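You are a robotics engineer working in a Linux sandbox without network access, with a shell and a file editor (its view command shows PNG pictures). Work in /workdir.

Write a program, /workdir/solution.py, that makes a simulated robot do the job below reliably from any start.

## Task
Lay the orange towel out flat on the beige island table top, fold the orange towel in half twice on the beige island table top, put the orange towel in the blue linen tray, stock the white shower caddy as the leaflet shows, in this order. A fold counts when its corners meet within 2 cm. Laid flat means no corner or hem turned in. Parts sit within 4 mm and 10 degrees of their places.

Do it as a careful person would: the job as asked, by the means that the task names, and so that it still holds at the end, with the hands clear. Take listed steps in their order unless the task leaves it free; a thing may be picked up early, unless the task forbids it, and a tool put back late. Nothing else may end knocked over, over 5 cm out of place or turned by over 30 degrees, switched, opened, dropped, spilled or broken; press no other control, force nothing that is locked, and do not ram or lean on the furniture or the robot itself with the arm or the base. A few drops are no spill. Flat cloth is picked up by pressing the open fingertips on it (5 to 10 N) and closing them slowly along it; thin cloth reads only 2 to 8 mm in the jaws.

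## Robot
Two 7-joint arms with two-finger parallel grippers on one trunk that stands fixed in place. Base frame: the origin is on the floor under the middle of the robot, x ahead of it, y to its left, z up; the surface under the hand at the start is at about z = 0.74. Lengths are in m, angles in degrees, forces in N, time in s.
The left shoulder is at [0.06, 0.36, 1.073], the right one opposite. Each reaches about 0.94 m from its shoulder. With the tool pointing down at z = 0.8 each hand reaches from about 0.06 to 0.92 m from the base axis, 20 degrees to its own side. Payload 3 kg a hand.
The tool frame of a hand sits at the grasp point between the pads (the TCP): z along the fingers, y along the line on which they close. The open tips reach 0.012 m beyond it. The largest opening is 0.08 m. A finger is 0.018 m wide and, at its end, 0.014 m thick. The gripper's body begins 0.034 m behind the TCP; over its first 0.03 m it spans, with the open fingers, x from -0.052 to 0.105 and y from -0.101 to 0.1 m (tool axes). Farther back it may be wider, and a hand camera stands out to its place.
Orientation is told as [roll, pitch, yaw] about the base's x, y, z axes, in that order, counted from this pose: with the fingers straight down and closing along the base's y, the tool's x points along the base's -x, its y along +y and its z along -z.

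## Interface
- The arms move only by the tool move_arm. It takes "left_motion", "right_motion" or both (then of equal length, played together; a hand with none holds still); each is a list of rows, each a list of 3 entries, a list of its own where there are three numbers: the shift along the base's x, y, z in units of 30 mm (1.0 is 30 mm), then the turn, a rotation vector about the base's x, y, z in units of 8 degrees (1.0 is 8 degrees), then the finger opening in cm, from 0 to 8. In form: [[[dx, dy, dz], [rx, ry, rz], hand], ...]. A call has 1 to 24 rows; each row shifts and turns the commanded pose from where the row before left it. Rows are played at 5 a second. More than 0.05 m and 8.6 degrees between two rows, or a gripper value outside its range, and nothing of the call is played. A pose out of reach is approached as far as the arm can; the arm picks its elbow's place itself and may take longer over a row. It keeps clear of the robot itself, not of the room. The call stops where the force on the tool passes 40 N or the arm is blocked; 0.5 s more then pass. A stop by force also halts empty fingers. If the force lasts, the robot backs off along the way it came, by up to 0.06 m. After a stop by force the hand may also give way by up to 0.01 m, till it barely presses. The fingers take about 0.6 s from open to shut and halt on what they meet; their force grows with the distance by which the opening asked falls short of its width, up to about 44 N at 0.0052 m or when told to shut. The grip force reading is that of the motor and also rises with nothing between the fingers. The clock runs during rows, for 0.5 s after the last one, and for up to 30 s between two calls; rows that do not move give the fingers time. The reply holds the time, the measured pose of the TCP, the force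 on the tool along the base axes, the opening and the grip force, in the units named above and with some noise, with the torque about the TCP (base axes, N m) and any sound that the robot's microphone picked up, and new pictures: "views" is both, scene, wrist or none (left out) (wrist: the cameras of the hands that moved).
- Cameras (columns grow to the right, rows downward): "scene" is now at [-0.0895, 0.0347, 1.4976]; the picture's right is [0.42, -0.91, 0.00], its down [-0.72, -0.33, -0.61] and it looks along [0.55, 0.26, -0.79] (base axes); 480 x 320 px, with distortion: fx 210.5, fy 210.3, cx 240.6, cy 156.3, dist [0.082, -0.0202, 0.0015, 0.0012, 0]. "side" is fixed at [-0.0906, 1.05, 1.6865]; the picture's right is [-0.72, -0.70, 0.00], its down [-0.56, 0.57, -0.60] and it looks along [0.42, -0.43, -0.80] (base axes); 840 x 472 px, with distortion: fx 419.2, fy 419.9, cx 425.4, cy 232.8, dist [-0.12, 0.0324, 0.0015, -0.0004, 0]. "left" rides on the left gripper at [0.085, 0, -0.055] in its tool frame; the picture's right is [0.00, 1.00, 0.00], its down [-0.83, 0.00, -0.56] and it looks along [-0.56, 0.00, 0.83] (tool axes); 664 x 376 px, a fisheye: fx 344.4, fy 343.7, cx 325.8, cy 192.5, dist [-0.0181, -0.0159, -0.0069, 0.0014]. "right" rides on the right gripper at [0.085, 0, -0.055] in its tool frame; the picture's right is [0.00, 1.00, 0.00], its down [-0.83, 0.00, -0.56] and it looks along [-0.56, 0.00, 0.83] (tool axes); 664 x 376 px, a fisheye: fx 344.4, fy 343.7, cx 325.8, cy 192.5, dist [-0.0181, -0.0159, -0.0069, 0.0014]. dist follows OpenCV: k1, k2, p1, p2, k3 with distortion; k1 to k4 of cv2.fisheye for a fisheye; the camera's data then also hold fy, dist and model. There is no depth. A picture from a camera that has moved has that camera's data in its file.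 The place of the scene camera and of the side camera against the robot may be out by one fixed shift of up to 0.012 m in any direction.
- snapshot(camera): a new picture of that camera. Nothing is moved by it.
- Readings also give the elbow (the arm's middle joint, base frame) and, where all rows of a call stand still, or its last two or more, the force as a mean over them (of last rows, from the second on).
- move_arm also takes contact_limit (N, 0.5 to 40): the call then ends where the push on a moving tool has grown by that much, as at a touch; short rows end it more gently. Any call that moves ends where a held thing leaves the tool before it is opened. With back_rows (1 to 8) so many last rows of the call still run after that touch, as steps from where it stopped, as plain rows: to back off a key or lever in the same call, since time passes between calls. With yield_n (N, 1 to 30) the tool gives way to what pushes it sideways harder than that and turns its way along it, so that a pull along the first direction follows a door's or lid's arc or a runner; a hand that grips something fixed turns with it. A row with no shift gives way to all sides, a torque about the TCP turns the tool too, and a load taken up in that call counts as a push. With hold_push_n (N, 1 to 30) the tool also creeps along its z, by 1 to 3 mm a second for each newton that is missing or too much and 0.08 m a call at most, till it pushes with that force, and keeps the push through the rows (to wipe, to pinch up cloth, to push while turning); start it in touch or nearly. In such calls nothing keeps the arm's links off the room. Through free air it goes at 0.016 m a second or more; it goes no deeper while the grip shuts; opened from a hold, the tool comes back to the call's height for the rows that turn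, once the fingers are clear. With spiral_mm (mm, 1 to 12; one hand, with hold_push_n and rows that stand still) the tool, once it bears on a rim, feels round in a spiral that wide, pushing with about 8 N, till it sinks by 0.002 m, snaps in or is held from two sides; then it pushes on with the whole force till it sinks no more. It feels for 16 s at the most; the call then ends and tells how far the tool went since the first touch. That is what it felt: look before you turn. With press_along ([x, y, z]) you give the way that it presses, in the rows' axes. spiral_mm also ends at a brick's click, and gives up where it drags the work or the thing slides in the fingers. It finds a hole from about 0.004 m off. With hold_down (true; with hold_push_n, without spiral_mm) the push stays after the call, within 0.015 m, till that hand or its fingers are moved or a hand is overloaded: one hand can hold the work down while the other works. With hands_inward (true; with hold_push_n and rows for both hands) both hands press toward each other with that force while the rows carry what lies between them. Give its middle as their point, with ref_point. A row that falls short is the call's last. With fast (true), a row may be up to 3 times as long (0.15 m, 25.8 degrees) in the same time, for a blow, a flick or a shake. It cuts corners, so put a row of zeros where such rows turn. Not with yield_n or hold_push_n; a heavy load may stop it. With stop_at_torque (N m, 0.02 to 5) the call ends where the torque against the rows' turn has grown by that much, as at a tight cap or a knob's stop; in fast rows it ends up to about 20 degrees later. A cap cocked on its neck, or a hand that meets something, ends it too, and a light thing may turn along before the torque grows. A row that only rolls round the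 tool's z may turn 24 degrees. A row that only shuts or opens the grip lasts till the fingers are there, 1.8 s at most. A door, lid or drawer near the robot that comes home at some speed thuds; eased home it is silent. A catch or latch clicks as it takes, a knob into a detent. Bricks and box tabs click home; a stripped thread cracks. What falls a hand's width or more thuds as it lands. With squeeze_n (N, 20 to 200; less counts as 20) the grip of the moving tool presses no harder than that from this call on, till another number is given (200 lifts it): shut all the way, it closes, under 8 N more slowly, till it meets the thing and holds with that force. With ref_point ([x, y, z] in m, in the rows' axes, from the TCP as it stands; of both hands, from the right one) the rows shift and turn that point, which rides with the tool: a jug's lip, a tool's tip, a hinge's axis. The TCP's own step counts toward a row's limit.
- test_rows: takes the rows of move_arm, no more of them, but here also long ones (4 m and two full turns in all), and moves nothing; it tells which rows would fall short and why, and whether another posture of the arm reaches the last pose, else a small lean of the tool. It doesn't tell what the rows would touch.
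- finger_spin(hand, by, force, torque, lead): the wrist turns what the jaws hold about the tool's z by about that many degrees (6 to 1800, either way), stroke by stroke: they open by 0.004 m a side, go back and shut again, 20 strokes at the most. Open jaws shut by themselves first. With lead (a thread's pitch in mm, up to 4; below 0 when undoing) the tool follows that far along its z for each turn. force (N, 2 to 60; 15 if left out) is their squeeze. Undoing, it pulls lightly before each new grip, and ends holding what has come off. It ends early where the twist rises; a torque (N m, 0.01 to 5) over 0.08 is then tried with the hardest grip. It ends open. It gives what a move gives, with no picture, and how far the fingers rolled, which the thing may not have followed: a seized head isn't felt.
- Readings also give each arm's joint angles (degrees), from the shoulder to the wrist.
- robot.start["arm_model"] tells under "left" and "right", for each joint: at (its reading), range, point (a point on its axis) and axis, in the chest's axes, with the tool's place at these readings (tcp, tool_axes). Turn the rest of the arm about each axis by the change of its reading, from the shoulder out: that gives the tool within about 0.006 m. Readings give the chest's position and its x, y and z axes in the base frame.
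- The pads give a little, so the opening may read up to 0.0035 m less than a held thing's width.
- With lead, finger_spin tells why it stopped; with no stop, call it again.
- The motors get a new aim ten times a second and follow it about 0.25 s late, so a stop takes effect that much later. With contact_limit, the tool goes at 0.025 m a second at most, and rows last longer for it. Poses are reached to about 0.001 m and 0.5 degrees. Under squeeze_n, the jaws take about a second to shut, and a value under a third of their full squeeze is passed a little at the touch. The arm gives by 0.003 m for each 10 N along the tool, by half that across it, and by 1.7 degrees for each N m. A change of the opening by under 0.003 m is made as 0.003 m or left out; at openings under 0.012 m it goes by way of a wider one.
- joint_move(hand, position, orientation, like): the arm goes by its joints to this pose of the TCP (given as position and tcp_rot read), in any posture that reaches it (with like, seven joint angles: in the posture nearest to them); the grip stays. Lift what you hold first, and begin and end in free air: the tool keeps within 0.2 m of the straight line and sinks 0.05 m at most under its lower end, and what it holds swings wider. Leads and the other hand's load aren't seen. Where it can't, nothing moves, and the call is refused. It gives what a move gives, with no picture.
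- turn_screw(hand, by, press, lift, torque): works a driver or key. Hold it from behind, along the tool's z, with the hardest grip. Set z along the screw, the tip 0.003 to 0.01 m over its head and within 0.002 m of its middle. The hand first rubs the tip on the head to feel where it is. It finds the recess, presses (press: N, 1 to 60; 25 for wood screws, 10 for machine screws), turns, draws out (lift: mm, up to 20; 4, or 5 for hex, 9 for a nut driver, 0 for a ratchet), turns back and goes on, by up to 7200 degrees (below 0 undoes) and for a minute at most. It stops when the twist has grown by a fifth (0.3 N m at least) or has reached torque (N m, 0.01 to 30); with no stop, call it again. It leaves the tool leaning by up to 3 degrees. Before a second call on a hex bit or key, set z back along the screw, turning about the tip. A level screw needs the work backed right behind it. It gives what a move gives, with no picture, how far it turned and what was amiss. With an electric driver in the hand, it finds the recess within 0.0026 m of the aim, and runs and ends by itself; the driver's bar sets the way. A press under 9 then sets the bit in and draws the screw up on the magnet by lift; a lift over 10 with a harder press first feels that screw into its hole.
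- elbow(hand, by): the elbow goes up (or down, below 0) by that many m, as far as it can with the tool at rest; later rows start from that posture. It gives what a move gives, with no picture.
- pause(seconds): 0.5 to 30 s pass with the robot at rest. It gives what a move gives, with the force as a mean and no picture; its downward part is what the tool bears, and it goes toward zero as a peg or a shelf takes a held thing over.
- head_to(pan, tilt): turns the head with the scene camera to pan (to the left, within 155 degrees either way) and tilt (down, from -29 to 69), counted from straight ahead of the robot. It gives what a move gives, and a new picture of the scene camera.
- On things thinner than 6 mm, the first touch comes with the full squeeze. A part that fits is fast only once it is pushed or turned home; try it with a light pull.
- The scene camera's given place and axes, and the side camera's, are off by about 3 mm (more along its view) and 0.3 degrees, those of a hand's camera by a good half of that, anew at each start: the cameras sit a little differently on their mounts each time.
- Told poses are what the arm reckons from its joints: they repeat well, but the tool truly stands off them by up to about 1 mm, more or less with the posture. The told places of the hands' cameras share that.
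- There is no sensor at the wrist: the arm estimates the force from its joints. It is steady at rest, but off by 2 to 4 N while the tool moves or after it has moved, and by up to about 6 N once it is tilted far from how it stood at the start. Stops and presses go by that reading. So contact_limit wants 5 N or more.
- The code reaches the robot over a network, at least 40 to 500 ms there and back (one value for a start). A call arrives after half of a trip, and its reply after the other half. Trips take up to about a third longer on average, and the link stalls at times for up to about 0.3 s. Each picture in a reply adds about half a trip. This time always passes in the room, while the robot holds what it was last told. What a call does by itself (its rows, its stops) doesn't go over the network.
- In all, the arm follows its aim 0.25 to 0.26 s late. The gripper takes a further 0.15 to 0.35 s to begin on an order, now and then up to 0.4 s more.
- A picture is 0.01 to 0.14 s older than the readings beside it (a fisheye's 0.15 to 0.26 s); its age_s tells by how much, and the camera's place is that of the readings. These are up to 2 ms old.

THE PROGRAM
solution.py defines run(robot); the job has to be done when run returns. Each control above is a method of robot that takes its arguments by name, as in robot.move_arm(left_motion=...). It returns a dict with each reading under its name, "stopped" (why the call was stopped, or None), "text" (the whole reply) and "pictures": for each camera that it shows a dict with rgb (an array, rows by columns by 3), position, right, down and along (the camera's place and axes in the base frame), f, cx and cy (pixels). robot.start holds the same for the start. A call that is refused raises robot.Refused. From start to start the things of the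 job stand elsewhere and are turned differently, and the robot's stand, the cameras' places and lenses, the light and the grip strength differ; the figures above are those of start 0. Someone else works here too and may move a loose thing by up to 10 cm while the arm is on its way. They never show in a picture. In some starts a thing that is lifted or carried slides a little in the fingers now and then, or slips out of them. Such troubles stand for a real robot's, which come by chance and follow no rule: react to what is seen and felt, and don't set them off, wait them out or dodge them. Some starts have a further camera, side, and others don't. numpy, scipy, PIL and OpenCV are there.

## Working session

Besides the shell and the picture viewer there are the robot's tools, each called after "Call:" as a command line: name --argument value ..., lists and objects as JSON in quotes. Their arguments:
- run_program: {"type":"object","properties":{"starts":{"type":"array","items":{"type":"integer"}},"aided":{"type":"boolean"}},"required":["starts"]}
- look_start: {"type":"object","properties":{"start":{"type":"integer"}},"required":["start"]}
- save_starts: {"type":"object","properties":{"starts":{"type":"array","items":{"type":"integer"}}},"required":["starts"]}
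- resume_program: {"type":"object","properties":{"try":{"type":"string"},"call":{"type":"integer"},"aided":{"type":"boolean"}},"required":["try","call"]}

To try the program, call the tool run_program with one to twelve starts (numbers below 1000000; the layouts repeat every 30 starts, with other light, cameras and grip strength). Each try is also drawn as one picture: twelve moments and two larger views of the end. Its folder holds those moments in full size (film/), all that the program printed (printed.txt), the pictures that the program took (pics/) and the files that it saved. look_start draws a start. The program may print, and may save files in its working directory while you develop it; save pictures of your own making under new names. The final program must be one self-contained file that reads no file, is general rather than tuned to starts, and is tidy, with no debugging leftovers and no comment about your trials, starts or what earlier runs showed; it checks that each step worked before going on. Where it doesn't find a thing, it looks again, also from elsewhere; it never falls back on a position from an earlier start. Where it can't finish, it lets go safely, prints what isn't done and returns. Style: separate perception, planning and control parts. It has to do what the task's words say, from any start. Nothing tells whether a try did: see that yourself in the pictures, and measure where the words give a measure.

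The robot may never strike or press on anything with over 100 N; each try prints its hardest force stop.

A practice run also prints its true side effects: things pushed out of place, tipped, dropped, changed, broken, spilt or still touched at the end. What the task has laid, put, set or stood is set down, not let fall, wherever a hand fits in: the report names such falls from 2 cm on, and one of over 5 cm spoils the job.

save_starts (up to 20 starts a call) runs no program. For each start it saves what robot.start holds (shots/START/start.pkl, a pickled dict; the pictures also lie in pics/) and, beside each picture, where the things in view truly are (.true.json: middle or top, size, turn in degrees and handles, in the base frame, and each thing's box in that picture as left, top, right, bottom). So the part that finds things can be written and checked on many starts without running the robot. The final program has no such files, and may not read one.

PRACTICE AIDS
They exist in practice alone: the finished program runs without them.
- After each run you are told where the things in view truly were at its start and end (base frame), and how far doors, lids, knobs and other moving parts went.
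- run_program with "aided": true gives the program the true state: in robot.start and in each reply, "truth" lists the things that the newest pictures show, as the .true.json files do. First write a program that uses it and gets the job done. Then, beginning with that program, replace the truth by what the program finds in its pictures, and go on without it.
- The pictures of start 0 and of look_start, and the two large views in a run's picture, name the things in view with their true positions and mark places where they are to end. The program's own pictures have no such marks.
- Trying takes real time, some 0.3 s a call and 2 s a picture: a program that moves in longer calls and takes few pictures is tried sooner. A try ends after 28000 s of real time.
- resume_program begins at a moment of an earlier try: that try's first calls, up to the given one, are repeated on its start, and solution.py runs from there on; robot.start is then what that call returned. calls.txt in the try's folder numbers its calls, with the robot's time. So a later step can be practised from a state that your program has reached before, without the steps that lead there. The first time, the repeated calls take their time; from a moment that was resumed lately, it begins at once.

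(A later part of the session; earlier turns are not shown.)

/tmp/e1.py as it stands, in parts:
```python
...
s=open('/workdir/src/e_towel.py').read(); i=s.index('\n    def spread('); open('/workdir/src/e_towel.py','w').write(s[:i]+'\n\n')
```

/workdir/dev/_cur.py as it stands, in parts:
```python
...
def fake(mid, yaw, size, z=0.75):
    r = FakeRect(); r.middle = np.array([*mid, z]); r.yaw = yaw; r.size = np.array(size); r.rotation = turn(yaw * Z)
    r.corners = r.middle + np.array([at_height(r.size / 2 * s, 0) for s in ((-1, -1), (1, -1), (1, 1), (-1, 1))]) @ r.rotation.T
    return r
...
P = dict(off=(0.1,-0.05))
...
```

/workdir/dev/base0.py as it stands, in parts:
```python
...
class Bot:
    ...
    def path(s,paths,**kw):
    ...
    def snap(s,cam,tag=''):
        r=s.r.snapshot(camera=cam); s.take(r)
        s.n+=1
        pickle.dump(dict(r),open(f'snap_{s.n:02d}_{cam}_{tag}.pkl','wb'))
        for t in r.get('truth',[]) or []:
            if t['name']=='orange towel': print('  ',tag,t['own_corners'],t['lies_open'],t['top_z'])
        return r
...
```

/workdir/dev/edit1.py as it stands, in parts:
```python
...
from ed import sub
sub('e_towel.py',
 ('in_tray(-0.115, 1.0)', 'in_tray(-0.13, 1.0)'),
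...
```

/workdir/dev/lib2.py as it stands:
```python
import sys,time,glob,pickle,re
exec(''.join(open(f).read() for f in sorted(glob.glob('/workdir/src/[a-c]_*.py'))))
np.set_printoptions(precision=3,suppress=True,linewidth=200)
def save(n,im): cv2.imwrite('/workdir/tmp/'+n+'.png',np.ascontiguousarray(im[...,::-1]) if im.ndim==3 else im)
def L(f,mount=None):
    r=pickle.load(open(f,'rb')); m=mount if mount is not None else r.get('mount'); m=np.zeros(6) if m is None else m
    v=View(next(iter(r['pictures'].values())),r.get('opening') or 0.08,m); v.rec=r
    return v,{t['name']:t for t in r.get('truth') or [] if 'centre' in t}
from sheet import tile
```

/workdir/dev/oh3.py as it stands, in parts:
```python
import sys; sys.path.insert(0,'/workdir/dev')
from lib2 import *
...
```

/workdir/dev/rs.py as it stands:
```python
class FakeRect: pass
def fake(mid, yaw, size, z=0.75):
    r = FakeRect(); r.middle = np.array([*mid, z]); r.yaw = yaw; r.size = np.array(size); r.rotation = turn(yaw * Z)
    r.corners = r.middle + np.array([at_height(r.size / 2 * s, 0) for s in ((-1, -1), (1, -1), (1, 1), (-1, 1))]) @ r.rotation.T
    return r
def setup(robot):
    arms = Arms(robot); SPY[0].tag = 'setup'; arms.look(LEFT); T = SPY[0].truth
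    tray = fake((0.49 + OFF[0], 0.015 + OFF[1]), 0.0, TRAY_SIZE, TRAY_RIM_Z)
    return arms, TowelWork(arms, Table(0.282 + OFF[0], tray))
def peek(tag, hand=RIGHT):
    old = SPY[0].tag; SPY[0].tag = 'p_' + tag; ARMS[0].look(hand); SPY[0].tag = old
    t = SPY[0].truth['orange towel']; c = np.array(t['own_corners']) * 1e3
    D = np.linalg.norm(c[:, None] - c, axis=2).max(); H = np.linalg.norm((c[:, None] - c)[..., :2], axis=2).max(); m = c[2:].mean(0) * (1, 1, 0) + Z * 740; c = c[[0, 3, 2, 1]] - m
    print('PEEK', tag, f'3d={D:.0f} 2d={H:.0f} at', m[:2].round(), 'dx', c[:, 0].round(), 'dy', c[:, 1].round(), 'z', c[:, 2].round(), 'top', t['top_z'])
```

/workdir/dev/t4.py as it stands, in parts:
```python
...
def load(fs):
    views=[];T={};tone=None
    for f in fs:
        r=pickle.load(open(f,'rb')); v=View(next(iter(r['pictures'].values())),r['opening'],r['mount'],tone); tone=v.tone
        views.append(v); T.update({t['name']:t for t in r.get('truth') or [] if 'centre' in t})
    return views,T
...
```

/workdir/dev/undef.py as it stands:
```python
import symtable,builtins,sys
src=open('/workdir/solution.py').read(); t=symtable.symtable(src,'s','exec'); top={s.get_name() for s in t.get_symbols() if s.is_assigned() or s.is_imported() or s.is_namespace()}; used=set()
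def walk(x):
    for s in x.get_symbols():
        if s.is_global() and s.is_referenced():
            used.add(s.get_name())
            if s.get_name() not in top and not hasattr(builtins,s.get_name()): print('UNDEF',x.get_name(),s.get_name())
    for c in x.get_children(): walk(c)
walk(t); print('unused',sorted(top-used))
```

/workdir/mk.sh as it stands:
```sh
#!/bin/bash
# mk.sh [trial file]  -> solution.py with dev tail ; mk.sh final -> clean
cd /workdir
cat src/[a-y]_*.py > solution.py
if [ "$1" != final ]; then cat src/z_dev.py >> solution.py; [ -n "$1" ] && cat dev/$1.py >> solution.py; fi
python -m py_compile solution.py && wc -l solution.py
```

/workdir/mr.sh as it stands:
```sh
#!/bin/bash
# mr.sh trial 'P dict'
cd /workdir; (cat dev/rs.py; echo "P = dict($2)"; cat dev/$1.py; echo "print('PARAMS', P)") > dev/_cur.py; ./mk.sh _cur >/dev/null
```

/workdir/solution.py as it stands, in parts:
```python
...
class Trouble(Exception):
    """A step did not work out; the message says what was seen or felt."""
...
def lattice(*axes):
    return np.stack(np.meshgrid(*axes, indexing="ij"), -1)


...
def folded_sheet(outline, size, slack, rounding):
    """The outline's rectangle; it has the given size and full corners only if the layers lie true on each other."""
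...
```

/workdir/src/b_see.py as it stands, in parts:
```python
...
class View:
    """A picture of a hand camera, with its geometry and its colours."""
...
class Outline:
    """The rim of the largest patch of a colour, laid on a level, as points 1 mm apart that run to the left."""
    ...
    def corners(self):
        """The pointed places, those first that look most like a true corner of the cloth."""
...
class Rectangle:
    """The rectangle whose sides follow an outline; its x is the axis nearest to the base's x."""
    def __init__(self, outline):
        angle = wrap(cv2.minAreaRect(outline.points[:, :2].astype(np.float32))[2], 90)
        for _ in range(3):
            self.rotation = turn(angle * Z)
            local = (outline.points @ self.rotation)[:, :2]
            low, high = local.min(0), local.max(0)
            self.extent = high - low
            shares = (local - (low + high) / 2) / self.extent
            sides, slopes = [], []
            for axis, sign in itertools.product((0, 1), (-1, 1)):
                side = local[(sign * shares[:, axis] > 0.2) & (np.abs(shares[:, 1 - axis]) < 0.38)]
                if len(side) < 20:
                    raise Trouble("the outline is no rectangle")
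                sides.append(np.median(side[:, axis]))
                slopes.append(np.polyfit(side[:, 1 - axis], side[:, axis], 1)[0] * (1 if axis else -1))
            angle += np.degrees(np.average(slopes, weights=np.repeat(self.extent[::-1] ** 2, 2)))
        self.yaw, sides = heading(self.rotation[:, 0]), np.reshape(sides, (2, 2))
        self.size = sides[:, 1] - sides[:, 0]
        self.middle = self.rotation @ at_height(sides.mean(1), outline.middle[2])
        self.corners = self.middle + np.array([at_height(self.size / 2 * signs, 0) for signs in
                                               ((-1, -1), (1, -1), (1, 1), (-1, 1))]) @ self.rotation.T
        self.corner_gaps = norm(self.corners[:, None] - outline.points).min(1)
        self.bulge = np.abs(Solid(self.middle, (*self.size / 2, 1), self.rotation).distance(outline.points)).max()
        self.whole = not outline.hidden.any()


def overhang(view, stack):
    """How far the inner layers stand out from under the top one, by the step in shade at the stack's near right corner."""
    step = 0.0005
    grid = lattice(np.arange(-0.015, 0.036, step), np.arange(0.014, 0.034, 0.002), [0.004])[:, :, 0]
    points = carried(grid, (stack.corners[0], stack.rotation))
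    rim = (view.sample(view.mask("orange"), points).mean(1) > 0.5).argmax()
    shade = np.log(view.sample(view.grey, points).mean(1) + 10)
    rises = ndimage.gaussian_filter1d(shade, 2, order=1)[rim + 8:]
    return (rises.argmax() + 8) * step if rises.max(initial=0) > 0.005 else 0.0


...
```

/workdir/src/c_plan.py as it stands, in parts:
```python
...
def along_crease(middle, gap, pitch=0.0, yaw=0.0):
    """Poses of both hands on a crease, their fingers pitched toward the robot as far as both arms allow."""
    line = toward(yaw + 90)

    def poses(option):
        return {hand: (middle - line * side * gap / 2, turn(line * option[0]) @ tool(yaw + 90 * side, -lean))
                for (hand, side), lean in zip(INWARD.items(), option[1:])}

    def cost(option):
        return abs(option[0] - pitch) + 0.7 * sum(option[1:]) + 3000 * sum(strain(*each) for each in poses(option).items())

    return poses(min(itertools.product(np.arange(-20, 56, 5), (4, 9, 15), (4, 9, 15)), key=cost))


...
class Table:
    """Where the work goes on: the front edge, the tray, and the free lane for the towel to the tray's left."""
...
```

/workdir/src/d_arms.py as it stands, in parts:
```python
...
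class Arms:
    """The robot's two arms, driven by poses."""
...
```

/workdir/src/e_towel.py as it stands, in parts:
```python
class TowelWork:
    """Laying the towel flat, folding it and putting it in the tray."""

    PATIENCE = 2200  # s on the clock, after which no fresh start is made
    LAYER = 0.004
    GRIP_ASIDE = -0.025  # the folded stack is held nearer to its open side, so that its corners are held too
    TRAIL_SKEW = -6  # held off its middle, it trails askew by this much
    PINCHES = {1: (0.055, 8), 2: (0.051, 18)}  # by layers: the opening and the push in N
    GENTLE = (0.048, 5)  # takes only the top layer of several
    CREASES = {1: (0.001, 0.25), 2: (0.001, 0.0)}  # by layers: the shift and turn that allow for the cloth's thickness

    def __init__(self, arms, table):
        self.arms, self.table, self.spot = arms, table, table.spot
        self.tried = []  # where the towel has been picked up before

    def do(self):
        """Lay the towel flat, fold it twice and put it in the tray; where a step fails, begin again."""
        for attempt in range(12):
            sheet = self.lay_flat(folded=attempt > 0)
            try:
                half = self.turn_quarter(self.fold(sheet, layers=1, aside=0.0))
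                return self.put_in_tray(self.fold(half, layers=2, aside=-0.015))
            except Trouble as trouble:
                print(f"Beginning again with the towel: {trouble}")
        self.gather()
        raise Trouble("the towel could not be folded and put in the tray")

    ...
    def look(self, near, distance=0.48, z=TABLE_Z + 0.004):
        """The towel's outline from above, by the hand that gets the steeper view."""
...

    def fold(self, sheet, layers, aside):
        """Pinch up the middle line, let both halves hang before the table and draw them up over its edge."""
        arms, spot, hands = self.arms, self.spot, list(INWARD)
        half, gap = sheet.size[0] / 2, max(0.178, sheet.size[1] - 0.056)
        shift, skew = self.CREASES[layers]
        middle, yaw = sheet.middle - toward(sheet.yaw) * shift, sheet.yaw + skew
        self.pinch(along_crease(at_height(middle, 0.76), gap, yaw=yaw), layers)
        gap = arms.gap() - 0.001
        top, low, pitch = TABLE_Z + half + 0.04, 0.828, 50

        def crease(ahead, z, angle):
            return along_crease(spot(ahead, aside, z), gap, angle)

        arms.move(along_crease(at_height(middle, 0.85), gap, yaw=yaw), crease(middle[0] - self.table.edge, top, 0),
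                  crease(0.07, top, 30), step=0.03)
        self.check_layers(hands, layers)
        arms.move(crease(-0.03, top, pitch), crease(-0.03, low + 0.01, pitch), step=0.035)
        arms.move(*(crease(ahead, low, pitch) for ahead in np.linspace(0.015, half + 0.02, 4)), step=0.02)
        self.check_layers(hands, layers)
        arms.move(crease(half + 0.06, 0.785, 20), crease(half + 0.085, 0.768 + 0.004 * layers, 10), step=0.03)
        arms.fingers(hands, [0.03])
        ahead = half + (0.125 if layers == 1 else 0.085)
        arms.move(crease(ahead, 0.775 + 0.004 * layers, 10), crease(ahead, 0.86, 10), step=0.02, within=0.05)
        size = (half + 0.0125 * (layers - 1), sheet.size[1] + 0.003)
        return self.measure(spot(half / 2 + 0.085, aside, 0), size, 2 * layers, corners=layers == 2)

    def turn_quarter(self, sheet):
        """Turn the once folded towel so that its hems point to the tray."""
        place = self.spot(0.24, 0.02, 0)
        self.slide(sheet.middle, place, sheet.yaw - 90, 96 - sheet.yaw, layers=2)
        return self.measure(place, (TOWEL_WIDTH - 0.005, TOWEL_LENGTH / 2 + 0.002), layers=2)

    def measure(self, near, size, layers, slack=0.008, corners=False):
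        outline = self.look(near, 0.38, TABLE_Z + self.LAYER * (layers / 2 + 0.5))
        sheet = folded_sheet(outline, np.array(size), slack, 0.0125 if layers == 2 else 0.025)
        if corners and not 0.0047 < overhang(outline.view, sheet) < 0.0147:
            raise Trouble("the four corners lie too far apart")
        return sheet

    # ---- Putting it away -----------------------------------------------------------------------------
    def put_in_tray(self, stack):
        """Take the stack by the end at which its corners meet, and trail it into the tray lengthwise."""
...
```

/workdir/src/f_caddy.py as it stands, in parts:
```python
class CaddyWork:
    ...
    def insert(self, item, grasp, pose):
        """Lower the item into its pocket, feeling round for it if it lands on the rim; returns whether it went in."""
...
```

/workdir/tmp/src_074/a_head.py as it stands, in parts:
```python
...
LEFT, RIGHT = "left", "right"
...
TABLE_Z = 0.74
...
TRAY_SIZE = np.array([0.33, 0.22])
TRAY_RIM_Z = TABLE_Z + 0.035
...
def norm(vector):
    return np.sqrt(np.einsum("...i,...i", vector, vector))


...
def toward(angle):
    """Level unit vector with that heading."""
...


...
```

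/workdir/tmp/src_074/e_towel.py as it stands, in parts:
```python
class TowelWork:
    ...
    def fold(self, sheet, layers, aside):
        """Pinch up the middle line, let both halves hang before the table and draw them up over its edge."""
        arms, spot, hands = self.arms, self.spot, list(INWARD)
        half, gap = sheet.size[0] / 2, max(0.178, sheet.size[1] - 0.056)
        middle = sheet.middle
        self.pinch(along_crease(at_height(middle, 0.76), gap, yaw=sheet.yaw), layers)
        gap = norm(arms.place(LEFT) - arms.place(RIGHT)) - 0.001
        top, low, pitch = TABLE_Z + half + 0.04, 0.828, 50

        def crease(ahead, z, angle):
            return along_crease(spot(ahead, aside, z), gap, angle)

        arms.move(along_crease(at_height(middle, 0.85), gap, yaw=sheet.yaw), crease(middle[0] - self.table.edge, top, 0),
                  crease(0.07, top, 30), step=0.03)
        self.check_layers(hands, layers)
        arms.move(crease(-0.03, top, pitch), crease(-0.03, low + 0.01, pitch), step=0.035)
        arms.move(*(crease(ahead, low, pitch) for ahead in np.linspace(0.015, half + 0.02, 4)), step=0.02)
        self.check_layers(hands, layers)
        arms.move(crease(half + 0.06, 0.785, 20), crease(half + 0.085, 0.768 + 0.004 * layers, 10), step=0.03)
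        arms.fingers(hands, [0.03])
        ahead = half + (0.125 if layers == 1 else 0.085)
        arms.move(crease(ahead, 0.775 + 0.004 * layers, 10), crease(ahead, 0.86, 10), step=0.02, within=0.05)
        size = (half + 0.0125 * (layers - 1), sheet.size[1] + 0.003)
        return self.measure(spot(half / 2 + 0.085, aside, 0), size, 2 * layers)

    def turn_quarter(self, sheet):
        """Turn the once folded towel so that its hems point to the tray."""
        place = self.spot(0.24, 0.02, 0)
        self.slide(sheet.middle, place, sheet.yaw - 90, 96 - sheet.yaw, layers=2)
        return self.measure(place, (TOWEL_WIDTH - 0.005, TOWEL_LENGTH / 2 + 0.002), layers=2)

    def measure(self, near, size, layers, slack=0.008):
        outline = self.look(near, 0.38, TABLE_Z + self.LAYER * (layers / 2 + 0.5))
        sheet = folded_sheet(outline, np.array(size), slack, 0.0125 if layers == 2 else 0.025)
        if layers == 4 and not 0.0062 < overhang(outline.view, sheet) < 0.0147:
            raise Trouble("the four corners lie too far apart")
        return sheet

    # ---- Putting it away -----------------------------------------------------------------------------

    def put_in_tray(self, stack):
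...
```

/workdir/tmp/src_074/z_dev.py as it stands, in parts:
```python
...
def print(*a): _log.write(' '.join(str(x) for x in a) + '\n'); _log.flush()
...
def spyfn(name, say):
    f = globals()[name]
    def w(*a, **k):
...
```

```bash
cd /workdir; grep -n "^INWARD" src/a_head.py; python - <<'E'
import sys; sys.path.insert(0,'/workdir/dev'); from ed import sub
sub('e_towel.py',
('''    CREASES = {1: (0.001, 0.25), 2: (0.001, 0.0)}  # by layers: the shift and turn that allow for the cloth's thickness
''','''    INSETS = {1: (0.028, 0.028), 2: (0.028, 0.025)}  # by layers: how far inside its edges the left and the right hand pinch
'''),
('''        half, gap = sheet.size[0] / 2, max(0.178, sheet.size[1] - 0.056)
        shift, skew = self.CREASES[layers]
        middle, yaw = sheet.middle - toward(sheet.yaw) * shift, sheet.yaw + skew
''','''        (left, right), half, yaw = self.INSETS[layers], sheet.size[0] / 2, sheet.yaw
        gap = max(0.18, sheet.size[1] - left - right)
        middle = sheet.middle + toward(yaw + 90) * (right + gap / 2 - sheet.size[1] / 2)
'''))
E
grep -n "> fold.*layers=2" -B8 -A8 runs/078_start1029/log.txt | cut -c1-200; sed -n 115,126p runs/078_start1029/calls.txt | cut -c1-150; grep -m1 "Table(" runs/078_start1029/log.txt
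```

```text
234-> look [0.524 0.32  0.   ] 0.3800 0.7460 real=569
235-  120 t=201 m  l: [0.5244, 0.2632, 1.0429] [-0.3, 23.0, -90.2] F[-2.1, 0.2, -2.5] o=0.08 j=[52, -7, -32, 130, -27, 68, -56] r: [0.4234, -0.0296, 1.0199] [0.0, -0.1, 45.2] F[-0.4, -0.5, -0.9] o=0.0
236-  121 snap left look
237-< look Outline(mid=[0.521 0.326] area=0.485 hidden=0)
238-RECT Rect(mid=[0.521 0.323] yaw=-1.6 size=[290.13  235.018] ext=[295.024 242.156] gaps=[4.916 1.291 2.994 1.944] bulge=5.2 whole=True)
239-CORNERS [([0.375, 0.214], 43, 2), ([0.666, 0.437], -136, 3), ([0.38, 0.448], -48, 8), ([0.664, 0.203], 134, 9)]
240-< measure Rect(mid=[0.521 0.323] yaw=-1.6 size=[290.13  235.018] ext=[295.024 242.156] gaps=[4.916 1.291 2.994 1.944] bulge=5.2 whole=True)
241-< turn_quarter Rect(mid=[0.521 0.323] yaw=-1.6 size=[290.13  235.018] ext=[295.024 242.156] gaps=[4.916 1.291 2.994 1.944] bulge=5.2 whole=True)
242:> fold Rect(mid=[0.521 0.323] yaw=-1.6 size=[290.13  235.018] ext=[295.024 242.156] gaps=[4.916 1.291 2.994 1.944] bulge=5.2 whole=True) layers=2 aside=-0.0150 real=574
243-> pinch {left: P([0.5229, 0.4123, 0.76] z=[-0.0, -0.07, -1.0] x=88.4), right: P([0.518, 0.2334, 0.76] z=[0.0, 0.07, -1.0] x=-91.6)} 2 real=574
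244-> pressing_height 2 real=574
245-< pressing_height 0.7627
246-> pressing_height 2 real=574
247-< pressing_height 0.7627
248-  122 t=204 m  l: [0.5226, 0.4122, 0.8226] [0.2, -4.0, -91.2] F[-0.3, 1.2, -1.2] o=0.051 j=[30, 18, -33, 142, 33, 26, -123] r: [0.5179, 0.2333, 0.8224] [-0.3, -3.8, 88.2] F[0.1, 0.7, 0.6] o=0.051 
249-  123 t=206 m  l: [0.5236, 0.4125, 0.7878] [-0.2, -4.1, -91.7] F[-0.3, -0.2, -1.3] o=0.051 j=[18, 23, -21, 140, 34, 22, -125] r: [0.5181, 0.2335, 0.7874] [0.1, -3.7, 88.7] F[-0.4, -1.3, 0.4] o=0.0
250-  124 t=207 m {'contact_limit': 12} l: [0.5221, 0.4119, 0.7629] [0.2, -3.9, -91.3] F[0.0, 0.1, 0.0] o=0.051 j=[11, 26, -13, 140, 34, 18, -125] r: [0.5175, 0.2337, 0.7637] [-0.1, -4.2, 88.2] F[-1.4
115 191.3 s move_arm
116 192.5 s move_arm
117 193.6 s move_arm
118 196.7 s move_arm
119 197.7 s move_arm
120 201.2 s move_arm
121 201.3 s snapshot
122 204.3 s move_arm
123 205.6 s move_arm
124 207.2 s move_arm
125 211.4 s move_arm
126 214.8 s move_arm
```

```bash
cd /workdir; grep -n "INWARD *=" src/*.py; python - <<'E'
import sys; sys.path.insert(0,'/workdir/dev'); from ed import sub
sub('c_plan.py',('(4, 9, 15), (4, 9, 15))','(4, 9, 15), (3, 9, 15))'))
E
cat > dev/r9.py <<'E'
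OFF = P.get('off', (0, 0))
spyfn('overhang', lambda r, *a: f'{r*1000:.1f}')
def trial(robot):
    arms = Arms(robot); SPY[0].tag = 'setup'
    tray = fake((0.49 + OFF[0], 0.015 + OFF[1]), 0.0, TRAY_SIZE, TRAY_RIM_Z)
    w = TowelWork(arms, Table(0.282 + OFF[0], tray))
    TowelWork.INSETS = {2: P['insets']}
    sheet = Rectangle(Outline(arms.look(LEFT), 'orange', 0.746))
    w.fold(sheet, layers=2, aside=-0.015)
E
./mr.sh r9 "insets=(0.028,0.022)"; python dev/undef.py
```

```text
src/b_see.py:530:RIM_POINTS, RIM_INWARD = caddy_rims()
src/c_plan.py:6:INWARD = {LEFT: -1, RIGHT: 1}
unused ['START', 'peek', 'rect', 'run', 'setup', 'trial']
```

Call:
resume_program --try "078_start1029" --call 120 --aided true

```text
start 1029: the program ran to its end; ended at 230 s after 14 calls; force stops 0; side effects: none; picture: runs/079_start1029/film.png
truly, at the start (base frame, m): orange towel middle [0.525, 0.355, 0.763], its own corners [[0.516, 0.32, 0.742], [0.643, 0.256, 0.752], [0.635, 0.3, 0.773], [0.398, 0.368, 0.743]], 24% lying open; beige island table top top [0.674, 0.485, 0.74], turned -90.0 degrees; blue linen tray top [0.49, 0.015, 0.744], turned -90.0 degrees; green shampoo bottle middle [0.402, 0.56, 0.797], turned -126.0 degrees; blue shower gel bottle middle [0.458, 0.748, 0.797], turned -146.0 degrees; orange lotion bottle middle [0.524, 0.557, 0.797], turned 98.0 degrees; purple deodorant bottle middle [0.43, 0.685, 0.787], turned 18.0 degrees; pink soap bar middle [0.367, 0.8, 0.773], turned -93.0 degrees; yellow nail brush middle [0.379, 0.633, 0.773], turned -162.0 degrees; shower stock board middle [0.475, 0.685, 0.745], turned -90.0 degrees; white shower caddy middle [0.561, 0.7, 0.767], turned -90.0 degrees; blue linen tray middle [0.49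, 0.015, 0.757], turned -90.0 degrees
truly, at the end (base frame, m): orange towel middle [0.454, 0.287, 0.752], its own corners [[0.399, 0.166, 0.744], [0.386, 0.174, 0.757], [0.376, 0.185, 0.749], [0.382, 0.175, 0.748]], 26% lying open; beige island table top top [0.674, 0.485, 0.74], turned -90.0 degrees; blue linen tray top [0.49, 0.015, 0.744], turned -90.0 degrees; green shampoo bottle middle [0.402, 0.56, 0.797], turned -126.0 degrees; blue shower gel bottle middle [0.458, 0.748, 0.797], turned -146.0 degrees; orange lotion bottle middle [0.524, 0.557, 0.797], turned 98.0 degrees; purple deodorant bottle middle [0.43, 0.685, 0.787], turned 18.0 degrees; pink soap bar middle [0.367, 0.8, 0.773], turned -93.0 degrees; yellow nail brush middle [0.379, 0.633, 0.773], turned -162.0 degrees; blue linen tray middle [0.49, 0.015, 0.757], turned -90.0 degrees
```

```bash
cd /workdir; python dev/folds4.py 079; grep -h "overhang\|Error\|^!" runs/079*/log.txt
```

```text
079 1029 low: R -1.4,19 L -2.9 | top: R -1.5,21 L -3.7 |  dx [20.  3. -3.  7.] dy [-14.  -5.   5.  -6.] D=30 ['007', '01'] < measure Re
= overhang 6.5 cpu=0.0
```

```bash
cd /workdir; ./mr.sh r9 "insets=(0.028,0.025)"
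```

```text
(no output)
```

Call:
resume_program --try "078_start1029" --call 120 --aided true

```text
start 1029: the program ran to its end; ended at 228 s after 14 calls; force stops 0; side effects: none; picture: runs/080_start1029/film.png
truly, at the start (base frame, m): orange towel middle [0.525, 0.355, 0.763], its own corners [[0.516, 0.32, 0.742], [0.643, 0.256, 0.752], [0.635, 0.3, 0.773], [0.398, 0.368, 0.743]], 24% lying open; beige island table top top [0.674, 0.485, 0.74], turned -90.0 degrees; blue linen tray top [0.49, 0.015, 0.744], turned -90.0 degrees; green shampoo bottle middle [0.402, 0.56, 0.797], turned -126.0 degrees; blue shower gel bottle middle [0.458, 0.748, 0.797], turned -146.0 degrees; orange lotion bottle middle [0.524, 0.557, 0.797], turned 98.0 degrees; purple deodorant bottle middle [0.43, 0.685, 0.787], turned 18.0 degrees; pink soap bar middle [0.367, 0.8, 0.773], turned -93.0 degrees; yellow nail brush middle [0.379, 0.633, 0.773], turned -162.0 degrees; shower stock board middle [0.475, 0.685, 0.745], turned -90.0 degrees; white shower caddy middle [0.561, 0.7, 0.767], turned -90.0 degrees; blue linen tray middle [0.49, 0.015, 0.757], turned -90.0 degrees
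truly, at the end (base frame, m): orange towel middle [0.456, 0.285, 0.752], its own corners [[0.398, 0.168, 0.744], [0.393, 0.17, 0.759], [0.381, 0.179, 0.752], [0.388, 0.171, 0.75]], 26% lying open; beige island table top top [0.674, 0.485, 0.74], turned -90.0 degrees; blue linen tray top [0.49, 0.015, 0.744], turned -90.0 degrees; green shampoo bottle middle [0.402, 0.56, 0.797], turned -126.0 degrees; blue shower gel bottle middle [0.458, 0.748, 0.797], turned -146.0 degrees; orange lotion bottle middle [0.524, 0.557, 0.797], turned 98.0 degrees; purple deodorant bottle middle [0.43, 0.685, 0.787], turned 18.0 degrees; pink soap bar middle [0.367, 0.8, 0.773], turned -93.0 degrees; yellow nail brush middle [0.379, 0.633, 0.773], turned -162.0 degrees; blue linen tray middle [0.49, 0.015, 0.757], turned -90.0 degrees
```

```bash
cd /workdir; ./mr.sh r9 "insets=(0.023,0.025)"
```

```text
(no output)
```

Call:
resume_program --try "078_start1029" --call 120 --aided true

```text
start 1029: the program ran to its end; ended at 231 s after 14 calls; force stops 0; side effects: none; picture: runs/081_start1029/film.png
truly, at the start (base frame, m): orange towel middle [0.525, 0.355, 0.763], its own corners [[0.516, 0.32, 0.742], [0.643, 0.256, 0.752], [0.635, 0.3, 0.773], [0.398, 0.368, 0.743]], 24% lying open; beige island table top top [0.674, 0.485, 0.74], turned -90.0 degrees; blue linen tray top [0.49, 0.015, 0.744], turned -90.0 degrees; green shampoo bottle middle [0.402, 0.56, 0.797], turned -126.0 degrees; blue shower gel bottle middle [0.458, 0.748, 0.797], turned -146.0 degrees; orange lotion bottle middle [0.524, 0.557, 0.797], turned 98.0 degrees; purple deodorant bottle middle [0.43, 0.685, 0.787], turned 18.0 degrees; pink soap bar middle [0.367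, 0.8, 0.773], turned -93.0 degrees; yellow nail brush middle [0.379, 0.633, 0.773], turned -162.0 degrees; shower stock board middle [0.475, 0.685, 0.745], turned -90.0 degrees; white shower caddy middle [0.561, 0.7, 0.767], turned -90.0 degrees; blue linen tray middle [0.49, 0.015, 0.757], turned -90.0 degrees
truly, at the end (base frame, m): orange towel middle [0.453, 0.281, 0.752], its own corners [[0.401, 0.162, 0.744], [0.394, 0.166, 0.759], [0.381, 0.175, 0.752], [0.391, 0.161, 0.75]], 27% lying open; beige island table top top [0.674, 0.485, 0.74], turned -90.0 degrees; blue linen tray top [0.49, 0.015, 0.744], turned -90.0 degrees; green shampoo bottle middle [0.402, 0.56, 0.797], turned -126.0 degrees; blue shower gel bottle middle [0.458, 0.748, 0.797], turned -146.0 degrees; orange lotion bottle middle [0.524, 0.557, 0.797], turned 98.0 degrees; purple deodorant bottle middle [0.43, 0.685, 0.787], turned 18.0 degrees; pink soap bar middle [0.367, 0.8, 0.773], turned -93.0 degrees; yellow nail brush middle [0.379, 0.633, 0.773], turned -162.0 degrees; blue linen tray middle [0.49, 0.015, 0.757], turned -90.0 degrees
```

```bash
cd /workdir; python dev/folds4.py 079 080 081; grep -h "overhang\|Error\|^!\|^RECT" runs/079*/log.txt runs/08[01]*/log.txt
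```

```text
079 1029 low: R -1.4,19 L -2.9 | top: R -1.5,21 L -3.7 |  dx [20.  3. -3.  7.] dy [-14.  -5.   5.  -6.] D=30 ['007', '01'] < measure Re
080 1029 low: R -1.4,22 L -2.4 | top: R -1.6,24 L -3.2 |  dx [14.  4. -4.  8.] dy [-7. -4.  4. -5.] D=20 ['0071', '01'] < measure Re
081 1029 low: R -1.0,21 L -3.5 | top: R -1.2,23 L -4.3 |  dx [15.  5. -5.  8.] dy [-6. -7.  7. -2.] D=24 ['008', '0103'] < measure Re
= overhang 6.5 cpu=0.0
= overhang 8.5 cpu=0.0
= overhang 9.5 cpu=0.0
```

```bash
cd /workdir; cat > dev/oh4.py <<'E'
import sys; sys.path.insert(0,'/workdir/dev')
from lib2 import *
rows=[]
for d in sorted(glob.glob('/workdir/runs/07[24579]_*')+glob.glob('/workdir/runs/08[01]_*')+glob.glob('/workdir/runs/062_*')):
    Ls=open(d+'/log.txt').read().split('\n'); cur=False; snap=None
    for l in Ls:
        m=re.match(r'> (fold|turn_quarter|put_in_tray|lay_flat)',l)
        if m: cur=m[1]=='fold' and 'layers=2' in l; snap=None
        m=re.match(r'\s+(\d+) snap \w+ \w+ (\[\[.*\]\])',l)
        if m: snap=m
        if cur and snap and re.match(r'[<!] measure',l):
            cur=False
            try:
                view,t=L(glob.glob(f'{d}/snap_{int(snap[1]):03d}_*')[0]); s=Rectangle(Outline(view,'orange',TABLE_Z+0.01))
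            except Exception as e: continue
            c=np.array(eval(snap[2]))*1e3; D=np.linalg.norm((c[:,None]-c)[...,:2],axis=2).max()
            rows.append((round(overhang(view,s)*1e3,1),round(D),d[-12:],(s.size*1e3).round(),(s.extent*1e3).round(),(s.corner_gaps*1e3).round(),round(s.yaw,1)))
for r in sorted(rows,key=lambda r:r[:2]): print(*r)
E
./mk.sh full3; time python dev/oh4.py
```

```text
2273 solution.py
0.0 33 072_start266 [156. 237.] [161. 240.] [6. 6. 7. 6.] -1.4
5.5 36 077_start361 [156. 244.] [160. 248.] [ 7.  3. 12.  7.] -2.1
6.5 30 79_start1029 [156. 243.] [163. 247.] [10.  2. 19.  9.] -1.6
7.0 16 062_start222 [157. 241.] [160. 246.] [6. 4. 8. 5.] -2.8
7.5 13 077_start362 [158. 243.] [161. 246.] [ 9.  6. 21.  5.] -1.8
8.0 16 077_start382 [153. 243.] [159. 246.] [11.  3. 11.  3.] 1.8
8.5 13 077_start385 [156. 241.] [159. 246.] [ 8.  9. 12.  5.] -4.3
8.5 14 072_start263 [156. 242.] [159. 246.] [10.  6. 14.  3.] -1.9
8.5 20 80_start1029 [153. 243.] [162. 248.] [11.  3. 12.  8.] -0.3
9.0 12 072_start244 [159. 238.] [161. 244.] [ 6.  3. 13.  4.] -0.6
9.0 17 077_start389 [155. 241.] [161. 245.] [ 9.  2. 16.  7.] 0.4
9.0 23 075_start320 [156. 243.] [162. 247.] [ 9.  5. 13.  3.] -1.8
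9.5 14 062_start210 [157. 242.] [162. 247.] [ 8.  4. 15.  3.] -0.8
9.5 24 81_start1029 [154. 244.] [164. 249.] [10.  2. 18.  9.] 1.8
10.0 18 074_start288 [158. 244.] [163. 248.] [10.  5. 14.  3.] -0.9
10.5 13 072_start250 [158. 243.] [160. 247.] [ 6.  7. 11.  4.] -0.3
10.5 15 075_start318 [159. 244.] [161. 247.] [ 9.  4. 11.  4.] -0.6
10.5 17 074_start275 [154. 241.] [160. 247.] [ 8.  1. 14.  6.] -0.1
10.5 19 075_start304 [157. 242.] [164. 246.] [ 8.  3. 17.  7.] 1.5
11.0 15 072_start241 [159. 244.] [162. 247.] [ 9.  4. 15.  6.] 1.2
11.0 16 062_start220 [159. 246.] [163. 250.] [ 9.  4. 13.  3.] 1.0
11.0 19 075_start315 [155. 243.] [163. 248.] [ 8.  1. 18.  9.] 2.1
11.5 15 077_start377 [159. 243.] [162. 249.] [ 9.  6. 13.  4.] 0.1
11.5 16 074_start281 [158. 243.] [162. 247.] [10.  4. 13.  5.] 0.1
11.5 16 077_start380 [158. 245.] [161. 248.] [10.  4. 10.  4.] -0.1
11.5 17 074_start289 [157. 244.] [161. 247.] [10.  4. 16.  5.] -1.3
11.5 17 077_start380 [158. 244.] [163. 248.] [10.  5. 15.  4.] 0.1
12.0 15 074_start273 [159. 244.] [162. 247.] [10.  6. 15.  3.] -0.4
12.0 16 075_start316 [159. 244.] [161. 247.] [12.  6. 15.  4.] -0.4
12.0 17 072_start242 [158. 244.] [161. 248.] [10.  5. 10.  4.] 0.2
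12.5 17 062_start216 [160. 246.] [162. 249.] [11.  6. 12.  5.] 0.7
13.0 16 074_start279 [158. 242.] [161. 246.] [ 9.  2. 22.  7.] 1.8
13.0 17 075_start306 [159. 242.] [161. 246.] [10.  4. 11.  4.] 0.8
13.0 19 077_start383 [159. 242.] [161. 247.] [ 9.  4. 11.  4.] 0.5
13.0 21 077_start384 [152. 236.] [162. 245.] [ 8.  1. 18.  9.] 1.4
13.5 15 062_start239 [156. 242.] [161. 244.] [ 8.  2. 18.  3.] 2.9
13.5 16 062_start219 [159. 244.] [161. 247.] [ 9.  6. 14.  4.] 0.3
14.0 17 075_start310 [160. 246.] [163. 251.] [10.  6. 10.  5.] -0.9
14.0 19 072_start263 [157. 240.] [164. 246.] [ 9.  4. 14.  7.] 0.3
16.0 20 062_start225 [158. 242.] [164. 246.] [ 9.  4. 14.  6.] -1.0
16.0 20 072_start248 [160. 240.] [162. 246.] [ 6.  3. 13.  4.] 0.3
17.5 21 074_start284 [154. 238.] [163. 243.] [ 6.  1. 11.  8.] 1.4
17.5 21 077_start373 [159. 240.] [162. 245.] [ 8.  4. 13.  4.] 2.4
20.5 23 077_start373 [153. 237.] [161. 244.] [ 6.  0. 14. 11.] 3.5
21.5 25 062_start228 [158. 240.] [163. 247.] [ 8.  4. 17.  5.] 2.2
real	0m3.845s
user	0m3.615s
sys	0m0.238s
```

```bash
cd /workdir; grep -n "class Rectangle" -A10 src/b_see.py; grep -n "def folded_sheet" -A16 src/*.py; python - <<'E'
import sys; sys.path.insert(0,'/workdir/dev'); from ed import sub
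sub('e_towel.py',
('PATIENCE = 2200','PATIENCE = 2000'),
('''    INSETS = {1: (0.028, 0.028), 2: (0.028, 0.025)}  # by layers: how far inside its edges the left and the right hand pinch
''','''    INSET = 0.028  # how far inside the towel's edges a crease is pinched
'''),
('''        self.tried = []  # where the towel has been picked up before
''','''        self.tried = []  # where the towel has been picked up before
        self.hem_inset = 0.0268  # how far inside the two hems the second crease is pinched
'''),
('''                half = self.turn_quarter(self.fold(sheet, layers=1, aside=0.0))
                return self.put_in_tray(self.fold(half, layers=2, aside=-0.015))
''','''                half = self.fold(sheet, layers=1, aside=0.0, right_inset=self.INSET)
                return self.put_in_tray(self.fold_again(self.turn_quarter(half)))
'''),
('def fold(self, sheet, layers, aside):','def fold(self, sheet, layers, aside, right_inset):'),
('''        (left, right), half, yaw = self.INSETS[layers], sheet.size[0] / 2, sheet.yaw
        gap = max(0.18, sheet.size[1] - left - right)
        middle = sheet.middle + toward(yaw + 90) * (right + gap / 2 - sheet.size[1] / 2)
''','''        half, yaw, gap = sheet.size[0] / 2, sheet.yaw, max(0.18, sheet.size[1] - self.INSET - right_inset)
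        middle = sheet.middle + toward(yaw + 90) * (right_inset + gap / 2 - sheet.size[1] / 2)
'''),
('''size, 2 * layers, corners=layers == 2)
''','''size, 2 * layers)

    def fold_again(self, half):
        """Fold the half across and check the corners.

        A lower layer that lags or is missed calls for a pinch nearer to the hems next time, a top layer that lags for one farther in.
        """
        inset, (least, most) = self.hem_inset, (0.0067, 0.0147)
        self.hem_inset = max(inset - 0.002, 0.022)
        stack = self.fold(half, layers=2, aside=-0.015, right_inset=inset)
        step = overhang(stack)
        if step < most:
            self.hem_inset = inset if step > least else min(inset + 0.0015, self.INSET)
        if not least < step < most or stack.extent[0] - stack.size[0] > 0.0087:
            raise Trouble("the four corners lie too far apart")
        return stack
'''),
('''slack=0.008, corners=False):''','''slack=0.008):'''),
('''        sheet = folded_sheet(outline, np.array(size), slack, 0.0125 if layers == 2 else 0.025)
        if corners and not 0.0047 < overhang(outline.view, sheet) < 0.0147:
            raise Trouble("the four corners lie too far apart")
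        return sheet
''','''        return folded_sheet(outline, np.array(size), slack, 0.0125 if layers == 2 else 0.025)
'''))
sub('b_see.py',
('''        self.whole = not outline.hidden.any()
''','''        self.whole, self.view = not outline.hidden.any(), outline.view
'''),
('def overhang(view, stack):','def overhang(stack):'),
('''    step = 0.0005
    grid = lattice(np.arange(-0.015''','''    view, step = stack.view, 0.0005
    grid = lattice(np.arange(-0.015'''))
E
./mk.sh final; python dev/undef.py; cat dev/lib2.py | head -20; cat src/g_run.py; grep -n "overhang" solution.py
```

```text
190:class Rectangle:
191-    """The rectangle whose sides follow an outline; its x is the axis nearest to the base's x."""
192-
193-    def __init__(self, outline):
194-        angle = wrap(cv2.minAreaRect(outline.points[:, :2].astype(np.float32))[2], 90)
195-        for _ in range(3):
196-            self.rotation = turn(angle * Z)
197-            local = (outline.points @ self.rotation)[:, :2]
198-            low, high = local.min(0), local.max(0)
199-            self.extent = high - low
200-            shares = (local - (low + high) / 2) / self.extent
src/c_plan.py:192:def folded_sheet(outline, size, slack, rounding):
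src/c_plan.py-193-    """The outline's rectangle; it has the given size and full corners only if the layers lie true on each other."""
src/c_plan.py-194-    sheet = Rectangle(outline)
src/c_plan.py-195-    if (sheet.size - size).max() > slack or (size - sheet.size).max() > 0.025 or sheet.bulge > 0.012 + slack:
src/c_plan.py-196-        raise Trouble(f"the layers do not meet: the towel measures {np.round(sheet.extent, 3)} m")
src/c_plan.py-197-    if sheet.corner_gaps.max() > rounding:
src/c_plan.py-198-        raise Trouble("the layers do not meet at a corner")
src/c_plan.py-199-    return sheet
src/c_plan.py-200-
src/c_plan.py-201-
src/c_plan.py-202-def short_hem(outline, inward, table):
src/c_plan.py-203-    """Two clean corners, by hand, that end a short hem from which the cloth lies toward that heading."""
src/c_plan.py-204-    corners = [corner for corner in outline.corners() if corner.flaw < 35]
src/c_plan.py-205-    for left, right in itertools.permutations(corners, 2):
src/c_plan.py-206-        hem = {LEFT: left, RIGHT: right}
src/c_plan.py-207-        line = left.tip - right.tip
src/c_plan.py-208-        if 0.23 < norm(line) < 0.315 and abs(heading(line) - 90) < 30 and all(
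2187 solution.py
unused ['run']
import sys,time,glob,pickle,re
exec(''.join(open(f).read() for f in sorted(glob.glob('/workdir/src/[a-c]_*.py'))))
np.set_printoptions(precision=3,suppress=True,linewidth=200)
def save(n,im): cv2.imwrite('/workdir/tmp/'+n+'.png',np.ascontiguousarray(im[...,::-1]) if im.ndim==3 else im)
def L(f,mount=None):
    r=pickle.load(open(f,'rb')); m=mount if mount is not None else r.get('mount'); m=np.zeros(6) if m is None else m
    v=View(next(iter(r['pictures'].values())),r.get('opening') or 0.08,m); v.rec=r
    return v,{t['name']:t for t in r.get('truth') or [] if 'centre' in t}
from sheet import tile
# ======================================================================================================
# The job
# ======================================================================================================

def run(robot):
    """Do the job; print whatever part of it is left undone."""
    arms = Arms(robot)
    try:
        table = survey_table(arms)
    except Trouble as trouble:
        print(f"Nothing is done: {trouble}")
        return
    towel, caddy = TowelWork(arms, table), CaddyWork(arms, table)
    for step in (caddy.clear_lane, towel.do, caddy.do):
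        try:
            step()
        except Trouble as trouble:
            print(f"Not done: {trouble}")
    arms.withdraw({hand: table.rest(hand) for hand in INWARD})
469:def overhang(stack):
1860:        step = overhang(stack)
```

```bash
cd /workdir; grep -h "^Beginning again\|^! put_in_tray" runs/078_start10{21,22,26,31}/log.txt | sort | uniq -c; for s in 1022 1026; do grep -n "^! put_in_tray" -B9 runs/078_start$s/log.txt | cut -c1-230; done; cat > tmp/mock.py <<'E'
import sys,glob,pickle; sys.path.insert(0,'/workdir')
import numpy as np, solution as S
for pat in ('079*','080*','081*','077_start377'):
    d=glob.glob('/workdir/runs/'+pat)[0]
    f=sorted(glob.glob(d+'/snap_*look.pkl'))
    for g in f:
        r=pickle.load(open(g,'rb')); m=r.get('mount')
        v=S.View(next(iter(r['pictures'].values())),r.get('opening') or 0.08,m)
        try: st=S.folded_sheet(S.Outline(v,'orange',0.75),np.array((0.1575,0.238)),0.008,0.025)
        except S.Trouble as e: continue
        class T: spot=None
        w=S.TowelWork(None,T); w.fold=lambda half,layers,aside,right_inset: st
        try: w.fold_again(None); res='ok'
        except S.Trouble as e: res=str(e)
        print(g[-40:],res,w.hem_inset)
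E
python tmp/mock.py
```

```text
      2 ! put_in_tray: the fingers did not get hold of all the layers
      2 Beginning again with the towel: the fingers did not get hold of all the layers
      6 Beginning again with the towel: the fingers did not get hold of the cloth
      8 Beginning again with the towel: the four corners lie too far apart
      1 Beginning again with the towel: the layers do not meet at a corner
      1 Beginning again with the towel: the layers do not meet: the towel measures [0.253 0.299] m
      1 Beginning again with the towel: the layers do not meet: the towel measures [0.294 0.239] m
      1 Beginning again with the towel: the layers do not meet: the towel measures [0.428 0.243] m
1948-  933 t=1928 m  l: [0.4726, 0.6335, 1.0207] [-0.4, -0.4, -44.9] F[1.0, 0.5, 0.1] o=0.0799 j=[3, -6, -36, 133, -4, 53, -75] 
1949-  934 t=1930 m  r: [0.4839, 0.2508, 0.8125] [10.0, 0.1, 0.4] F[-2.7, 0.7, -0.4] o=0.0799 j=[52, 50, 3, 84, 6, 38, 49] 
1950-  935 t=1931 m  r: [0.4837, 0.2489, 0.7766] [10.0, 0.1, 0.5] F[0.0, -1.0, -1.0] o=0.0799 j=[52, 54, 3, 83, 6, 35, 48] 
1951-  936 t=1933 m {'contact_limit': 12} r: [0.4837, 0.2499, 0.7624] [10.1, 0.0, 0.4] F[-0.3, 0.0, -0.6] o=0.0799 j=[52, 56, 3, 82, 6, 34, 48] 
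1952-  937 t=1934 m {'hold_push_n': 10} r: [0.4842, 0.2503, 0.7611] [9.4, -0.2, 0.2] F[-2.8, -5.0, 9.6] o=0.0799 j=[53, 56, 2, 81, 6, 35, 49] 
1953-  938 t=1939 m {'hold_push_n': 10} r: [0.4846, 0.2825, 0.7629] [19.2, 0.1, 0.7] F[-0.3, -0.3, 8.7] o=0.0132 j=[49, 59, 9, 80, 10, 27, 44] 
1954-> has_layers [right] 4 0.0025 real=5674
1955-< has_layers False
1956-! take_end: the fingers did not get hold of all the layers
1957:! put_in_tray: the fingers did not get hold of all the layers
304-  148 t=267 m  l: [0.4251, 0.6287, 1.0199] [0.0, 0.1, -45.0] F[-0.3, 0.8, 1.4] o=0.0796 j=[-17, -13, -19, 141, -6, 52, -77] 
305-  149 t=269 m  r: [0.437, 0.2506, 0.813] [10.0, -0.1, 0.2] F[-1.9, -3.1, 1.2] o=0.0798 j=[65, 46, -9, 92, 20, 35, 44] 
306-  150 t=270 m  r: [0.4373, 0.2499, 0.7763] [10.0, -0.1, 0.1] F[-1.9, -0.6, -0.9] o=0.0798 j=[64, 50, -8, 91, 20, 32, 43] 
307-  151 t=271 m {'contact_limit': 12} r: [0.4373, 0.2501, 0.7623] [10.1, -0.1, 0.2] F[-0.8, -2.4, 0.2] o=0.0801 j=[64, 52, -7, 90, 20, 31, 43] 
308-  152 t=273 m {'hold_push_n': 10} r: [0.4375, 0.2506, 0.7606] [9.4, 0.0, 0.1] F[-1.6, -4.4, 11.0] o=0.0801 j=[64, 52, -7, 89, 20, 32, 44] 
309-  153 t=277 m {'hold_push_n': 10} r: [0.4379, 0.2824, 0.762] [18.7, -0.1, 0.1] F[-2.5, -3.2, 8.3] o=0.0127 j=[60, 54, -1, 87, 25, 24, 38] 
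310-> has_layers [right] 4 0.0025 real=815
311-< has_layers False
312-! take_end: the fingers did not get hold of all the layers
313:! put_in_tray: the fingers did not get hold of all the layers
uns/079_start1029/snap_014_left_look.pkl the four corners lie too far apart 0.028
uns/080_start1029/snap_014_left_look.pkl the four corners lie too far apart 0.0268
uns/081_start1029/snap_014_left_look.pkl the four corners lie too far apart 0.0268
runs/077_start377/snap_181_left_look.pkl ok 0.0268
runs/077_start377/snap_193_left_look.pkl ok 0.0268
```

```bash
cd /workdir; python - <<'E'
import glob,re
for d in sorted(glob.glob('runs/07[2-8]_*')):
    try: L=open(d+'/log.txt').read().split('\n')
    except: continue
    for i,l in enumerate(L):
        if l.startswith('> take_end'):
            os=[];res=''
            for m in L[i+1:]:
                if m.startswith(('< put_in','! put_in','< do','END')): res=m[:60]; break
                o=re.search(r'r: .* o=([\d.]+)',m)
                if o and float(o[1])<0.03: os.append(int(float(o[1])*1e4))
            print(d[5:].replace('start',''),re.search(r'size=\[.*?\]',l)[0][5:],os,res)
E
```

```text
072_241 [159.378 243.328] [151, 139, 127, 127, 127] END 875.5 real=1889
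072_242 [158.193 244.061] [148, 142, 132, 132, 132] END 798.7 real=1737
072_244 [158.446 238.728] [162, 138, 132, 132, 132] END 571.9 real=1319
072_248 [160.201 240.739] [144, 138, 128, 128, 128] END 822.6 real=1867
072_250 [157.357 242.904] [181, 161, 133, 133, 134] END 561.1 real=1267
072_263 [156.812 243.098] [117] ! put_in_tray: a layer of the towel slipped out of the finge
072_263 [157.533 240.998] [151] END 620.8 real=1710
072_266 [155.605 237.058] [146, 140, 133, 133, 131] END 748.1 real=1839Traceback (most recent call last):
  File "<stdin>", line 12, in <module>
TypeError: 'NoneType' object is not subscriptable
```

```bash
cd /workdir; python - <<'E'
import glob,re
for d in sorted(glob.glob('runs/07[4-8]_*')):
    try: L=open(d+'/log.txt').read().split('\n')
    except: continue
    for i,l in enumerate(L):
        if l.startswith('> take_end'):
            os=[];res=''
            for m in L[i+1:]:
                if m.startswith(('< put_in','! put_in','< do','END','> do','> clear','> survey')): res=m[:60]; break
                o=re.search(r'r: .* o=([\d.]+)',m)
                if o and float(o[1])<0.03: os.append(int(float(o[1])*1e4))
            print(d[5:].replace('start',''),re.search(r'size=\[.*?\]',l)[0][5:],os[:6],res)
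E
```

```text
Traceback (most recent call last):
  File "<stdin>", line 12, in <module>
TypeError: 'NoneType' object is not subscriptable
```

```bash
cd /workdir; python - <<'E'
import glob,re
for d in sorted(glob.glob('runs/07[4-8]_*')):
    try: L=open(d+'/log.txt').read().split('\n')
    except: continue
    for i,l in enumerate(L):
        if l.startswith('> take_end'):
            os=[];res=''
            for m in L[i+1:]:
                if m.startswith(('< put_in','! put_in','< do','END','> do','> clear','> survey')): res=m[:60]; break
                o=re.search(r'r: .* o=([\d.]+)',m)
                if o and float(o[1])<0.03: os.append(int(float(o[1])*1e4))
            print(d[5:].replace('start',''),os[:6],res)
E
```

```text
074_273 [177, 156, 133, 133, 133] > do real=953
074_275 [145, 143, 134, 134, 134] > do real=1118
074_279 [156, 148, 136, 136, 137] > do real=846
074_281 [127, 115, 118] ! put_in_tray: the fingers did not get hold of all the layer
074_288 [134, 120, 112, 112] ! put_in_tray: a layer of the towel slipped out of the finge
074_289 [154, 143, 132, 132, 132] > do real=1031
075_306 [148, 139, 130, 130, 130] END 376.1 real=1395
075_310 [141, 134, 125, 125, 125] END 420.0 real=1642
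077_377 [166, 148, 135, 135, 138] > do real=1214
077_380 [138] ! put_in_tray: the fingers did not get hold of all the layer
077_380 [138] ! put_in_tray: the fingers did not get hold of all the layer
077_382 [139, 134, 125, 125, 125] > do real=1488
077_383 [146, 139, 130, 130, 130] > do real=1112
077_384 [142, 136, 128, 128, 128] > do real=2173
077_385 [155, 141, 130, 130, 132] > do real=947
077_389 [151, 134, 126, 126, 128] > do real=2817
078_1020 [144, 138, 130, 130, 130] > do real=2094
078_1022 [132] ! put_in_tray: the fingers did not get hold of all the layer
078_1023 [146, 139, 128, 128, 128] > do real=1118
078_1024 [141, 133, 126, 126, 126] > do real=5961
078_1025 [137, 133, 123, 123, 123] > do real=1093
078_1026 [127] ! put_in_tray: the fingers did not get hold of all the layer
078_1026 [138, 135, 125, 125, 125] > do real=1948
078_1027 [149, 139, 130, 130, 130] > do real=1419
078_1028 [155, 147, 132, 132, 135] > do real=1769
078_1029 [151, 145, 132, 132, 133] > do real=833
078_1030 [168, 152, 136, 136, 139] > do real=851
```

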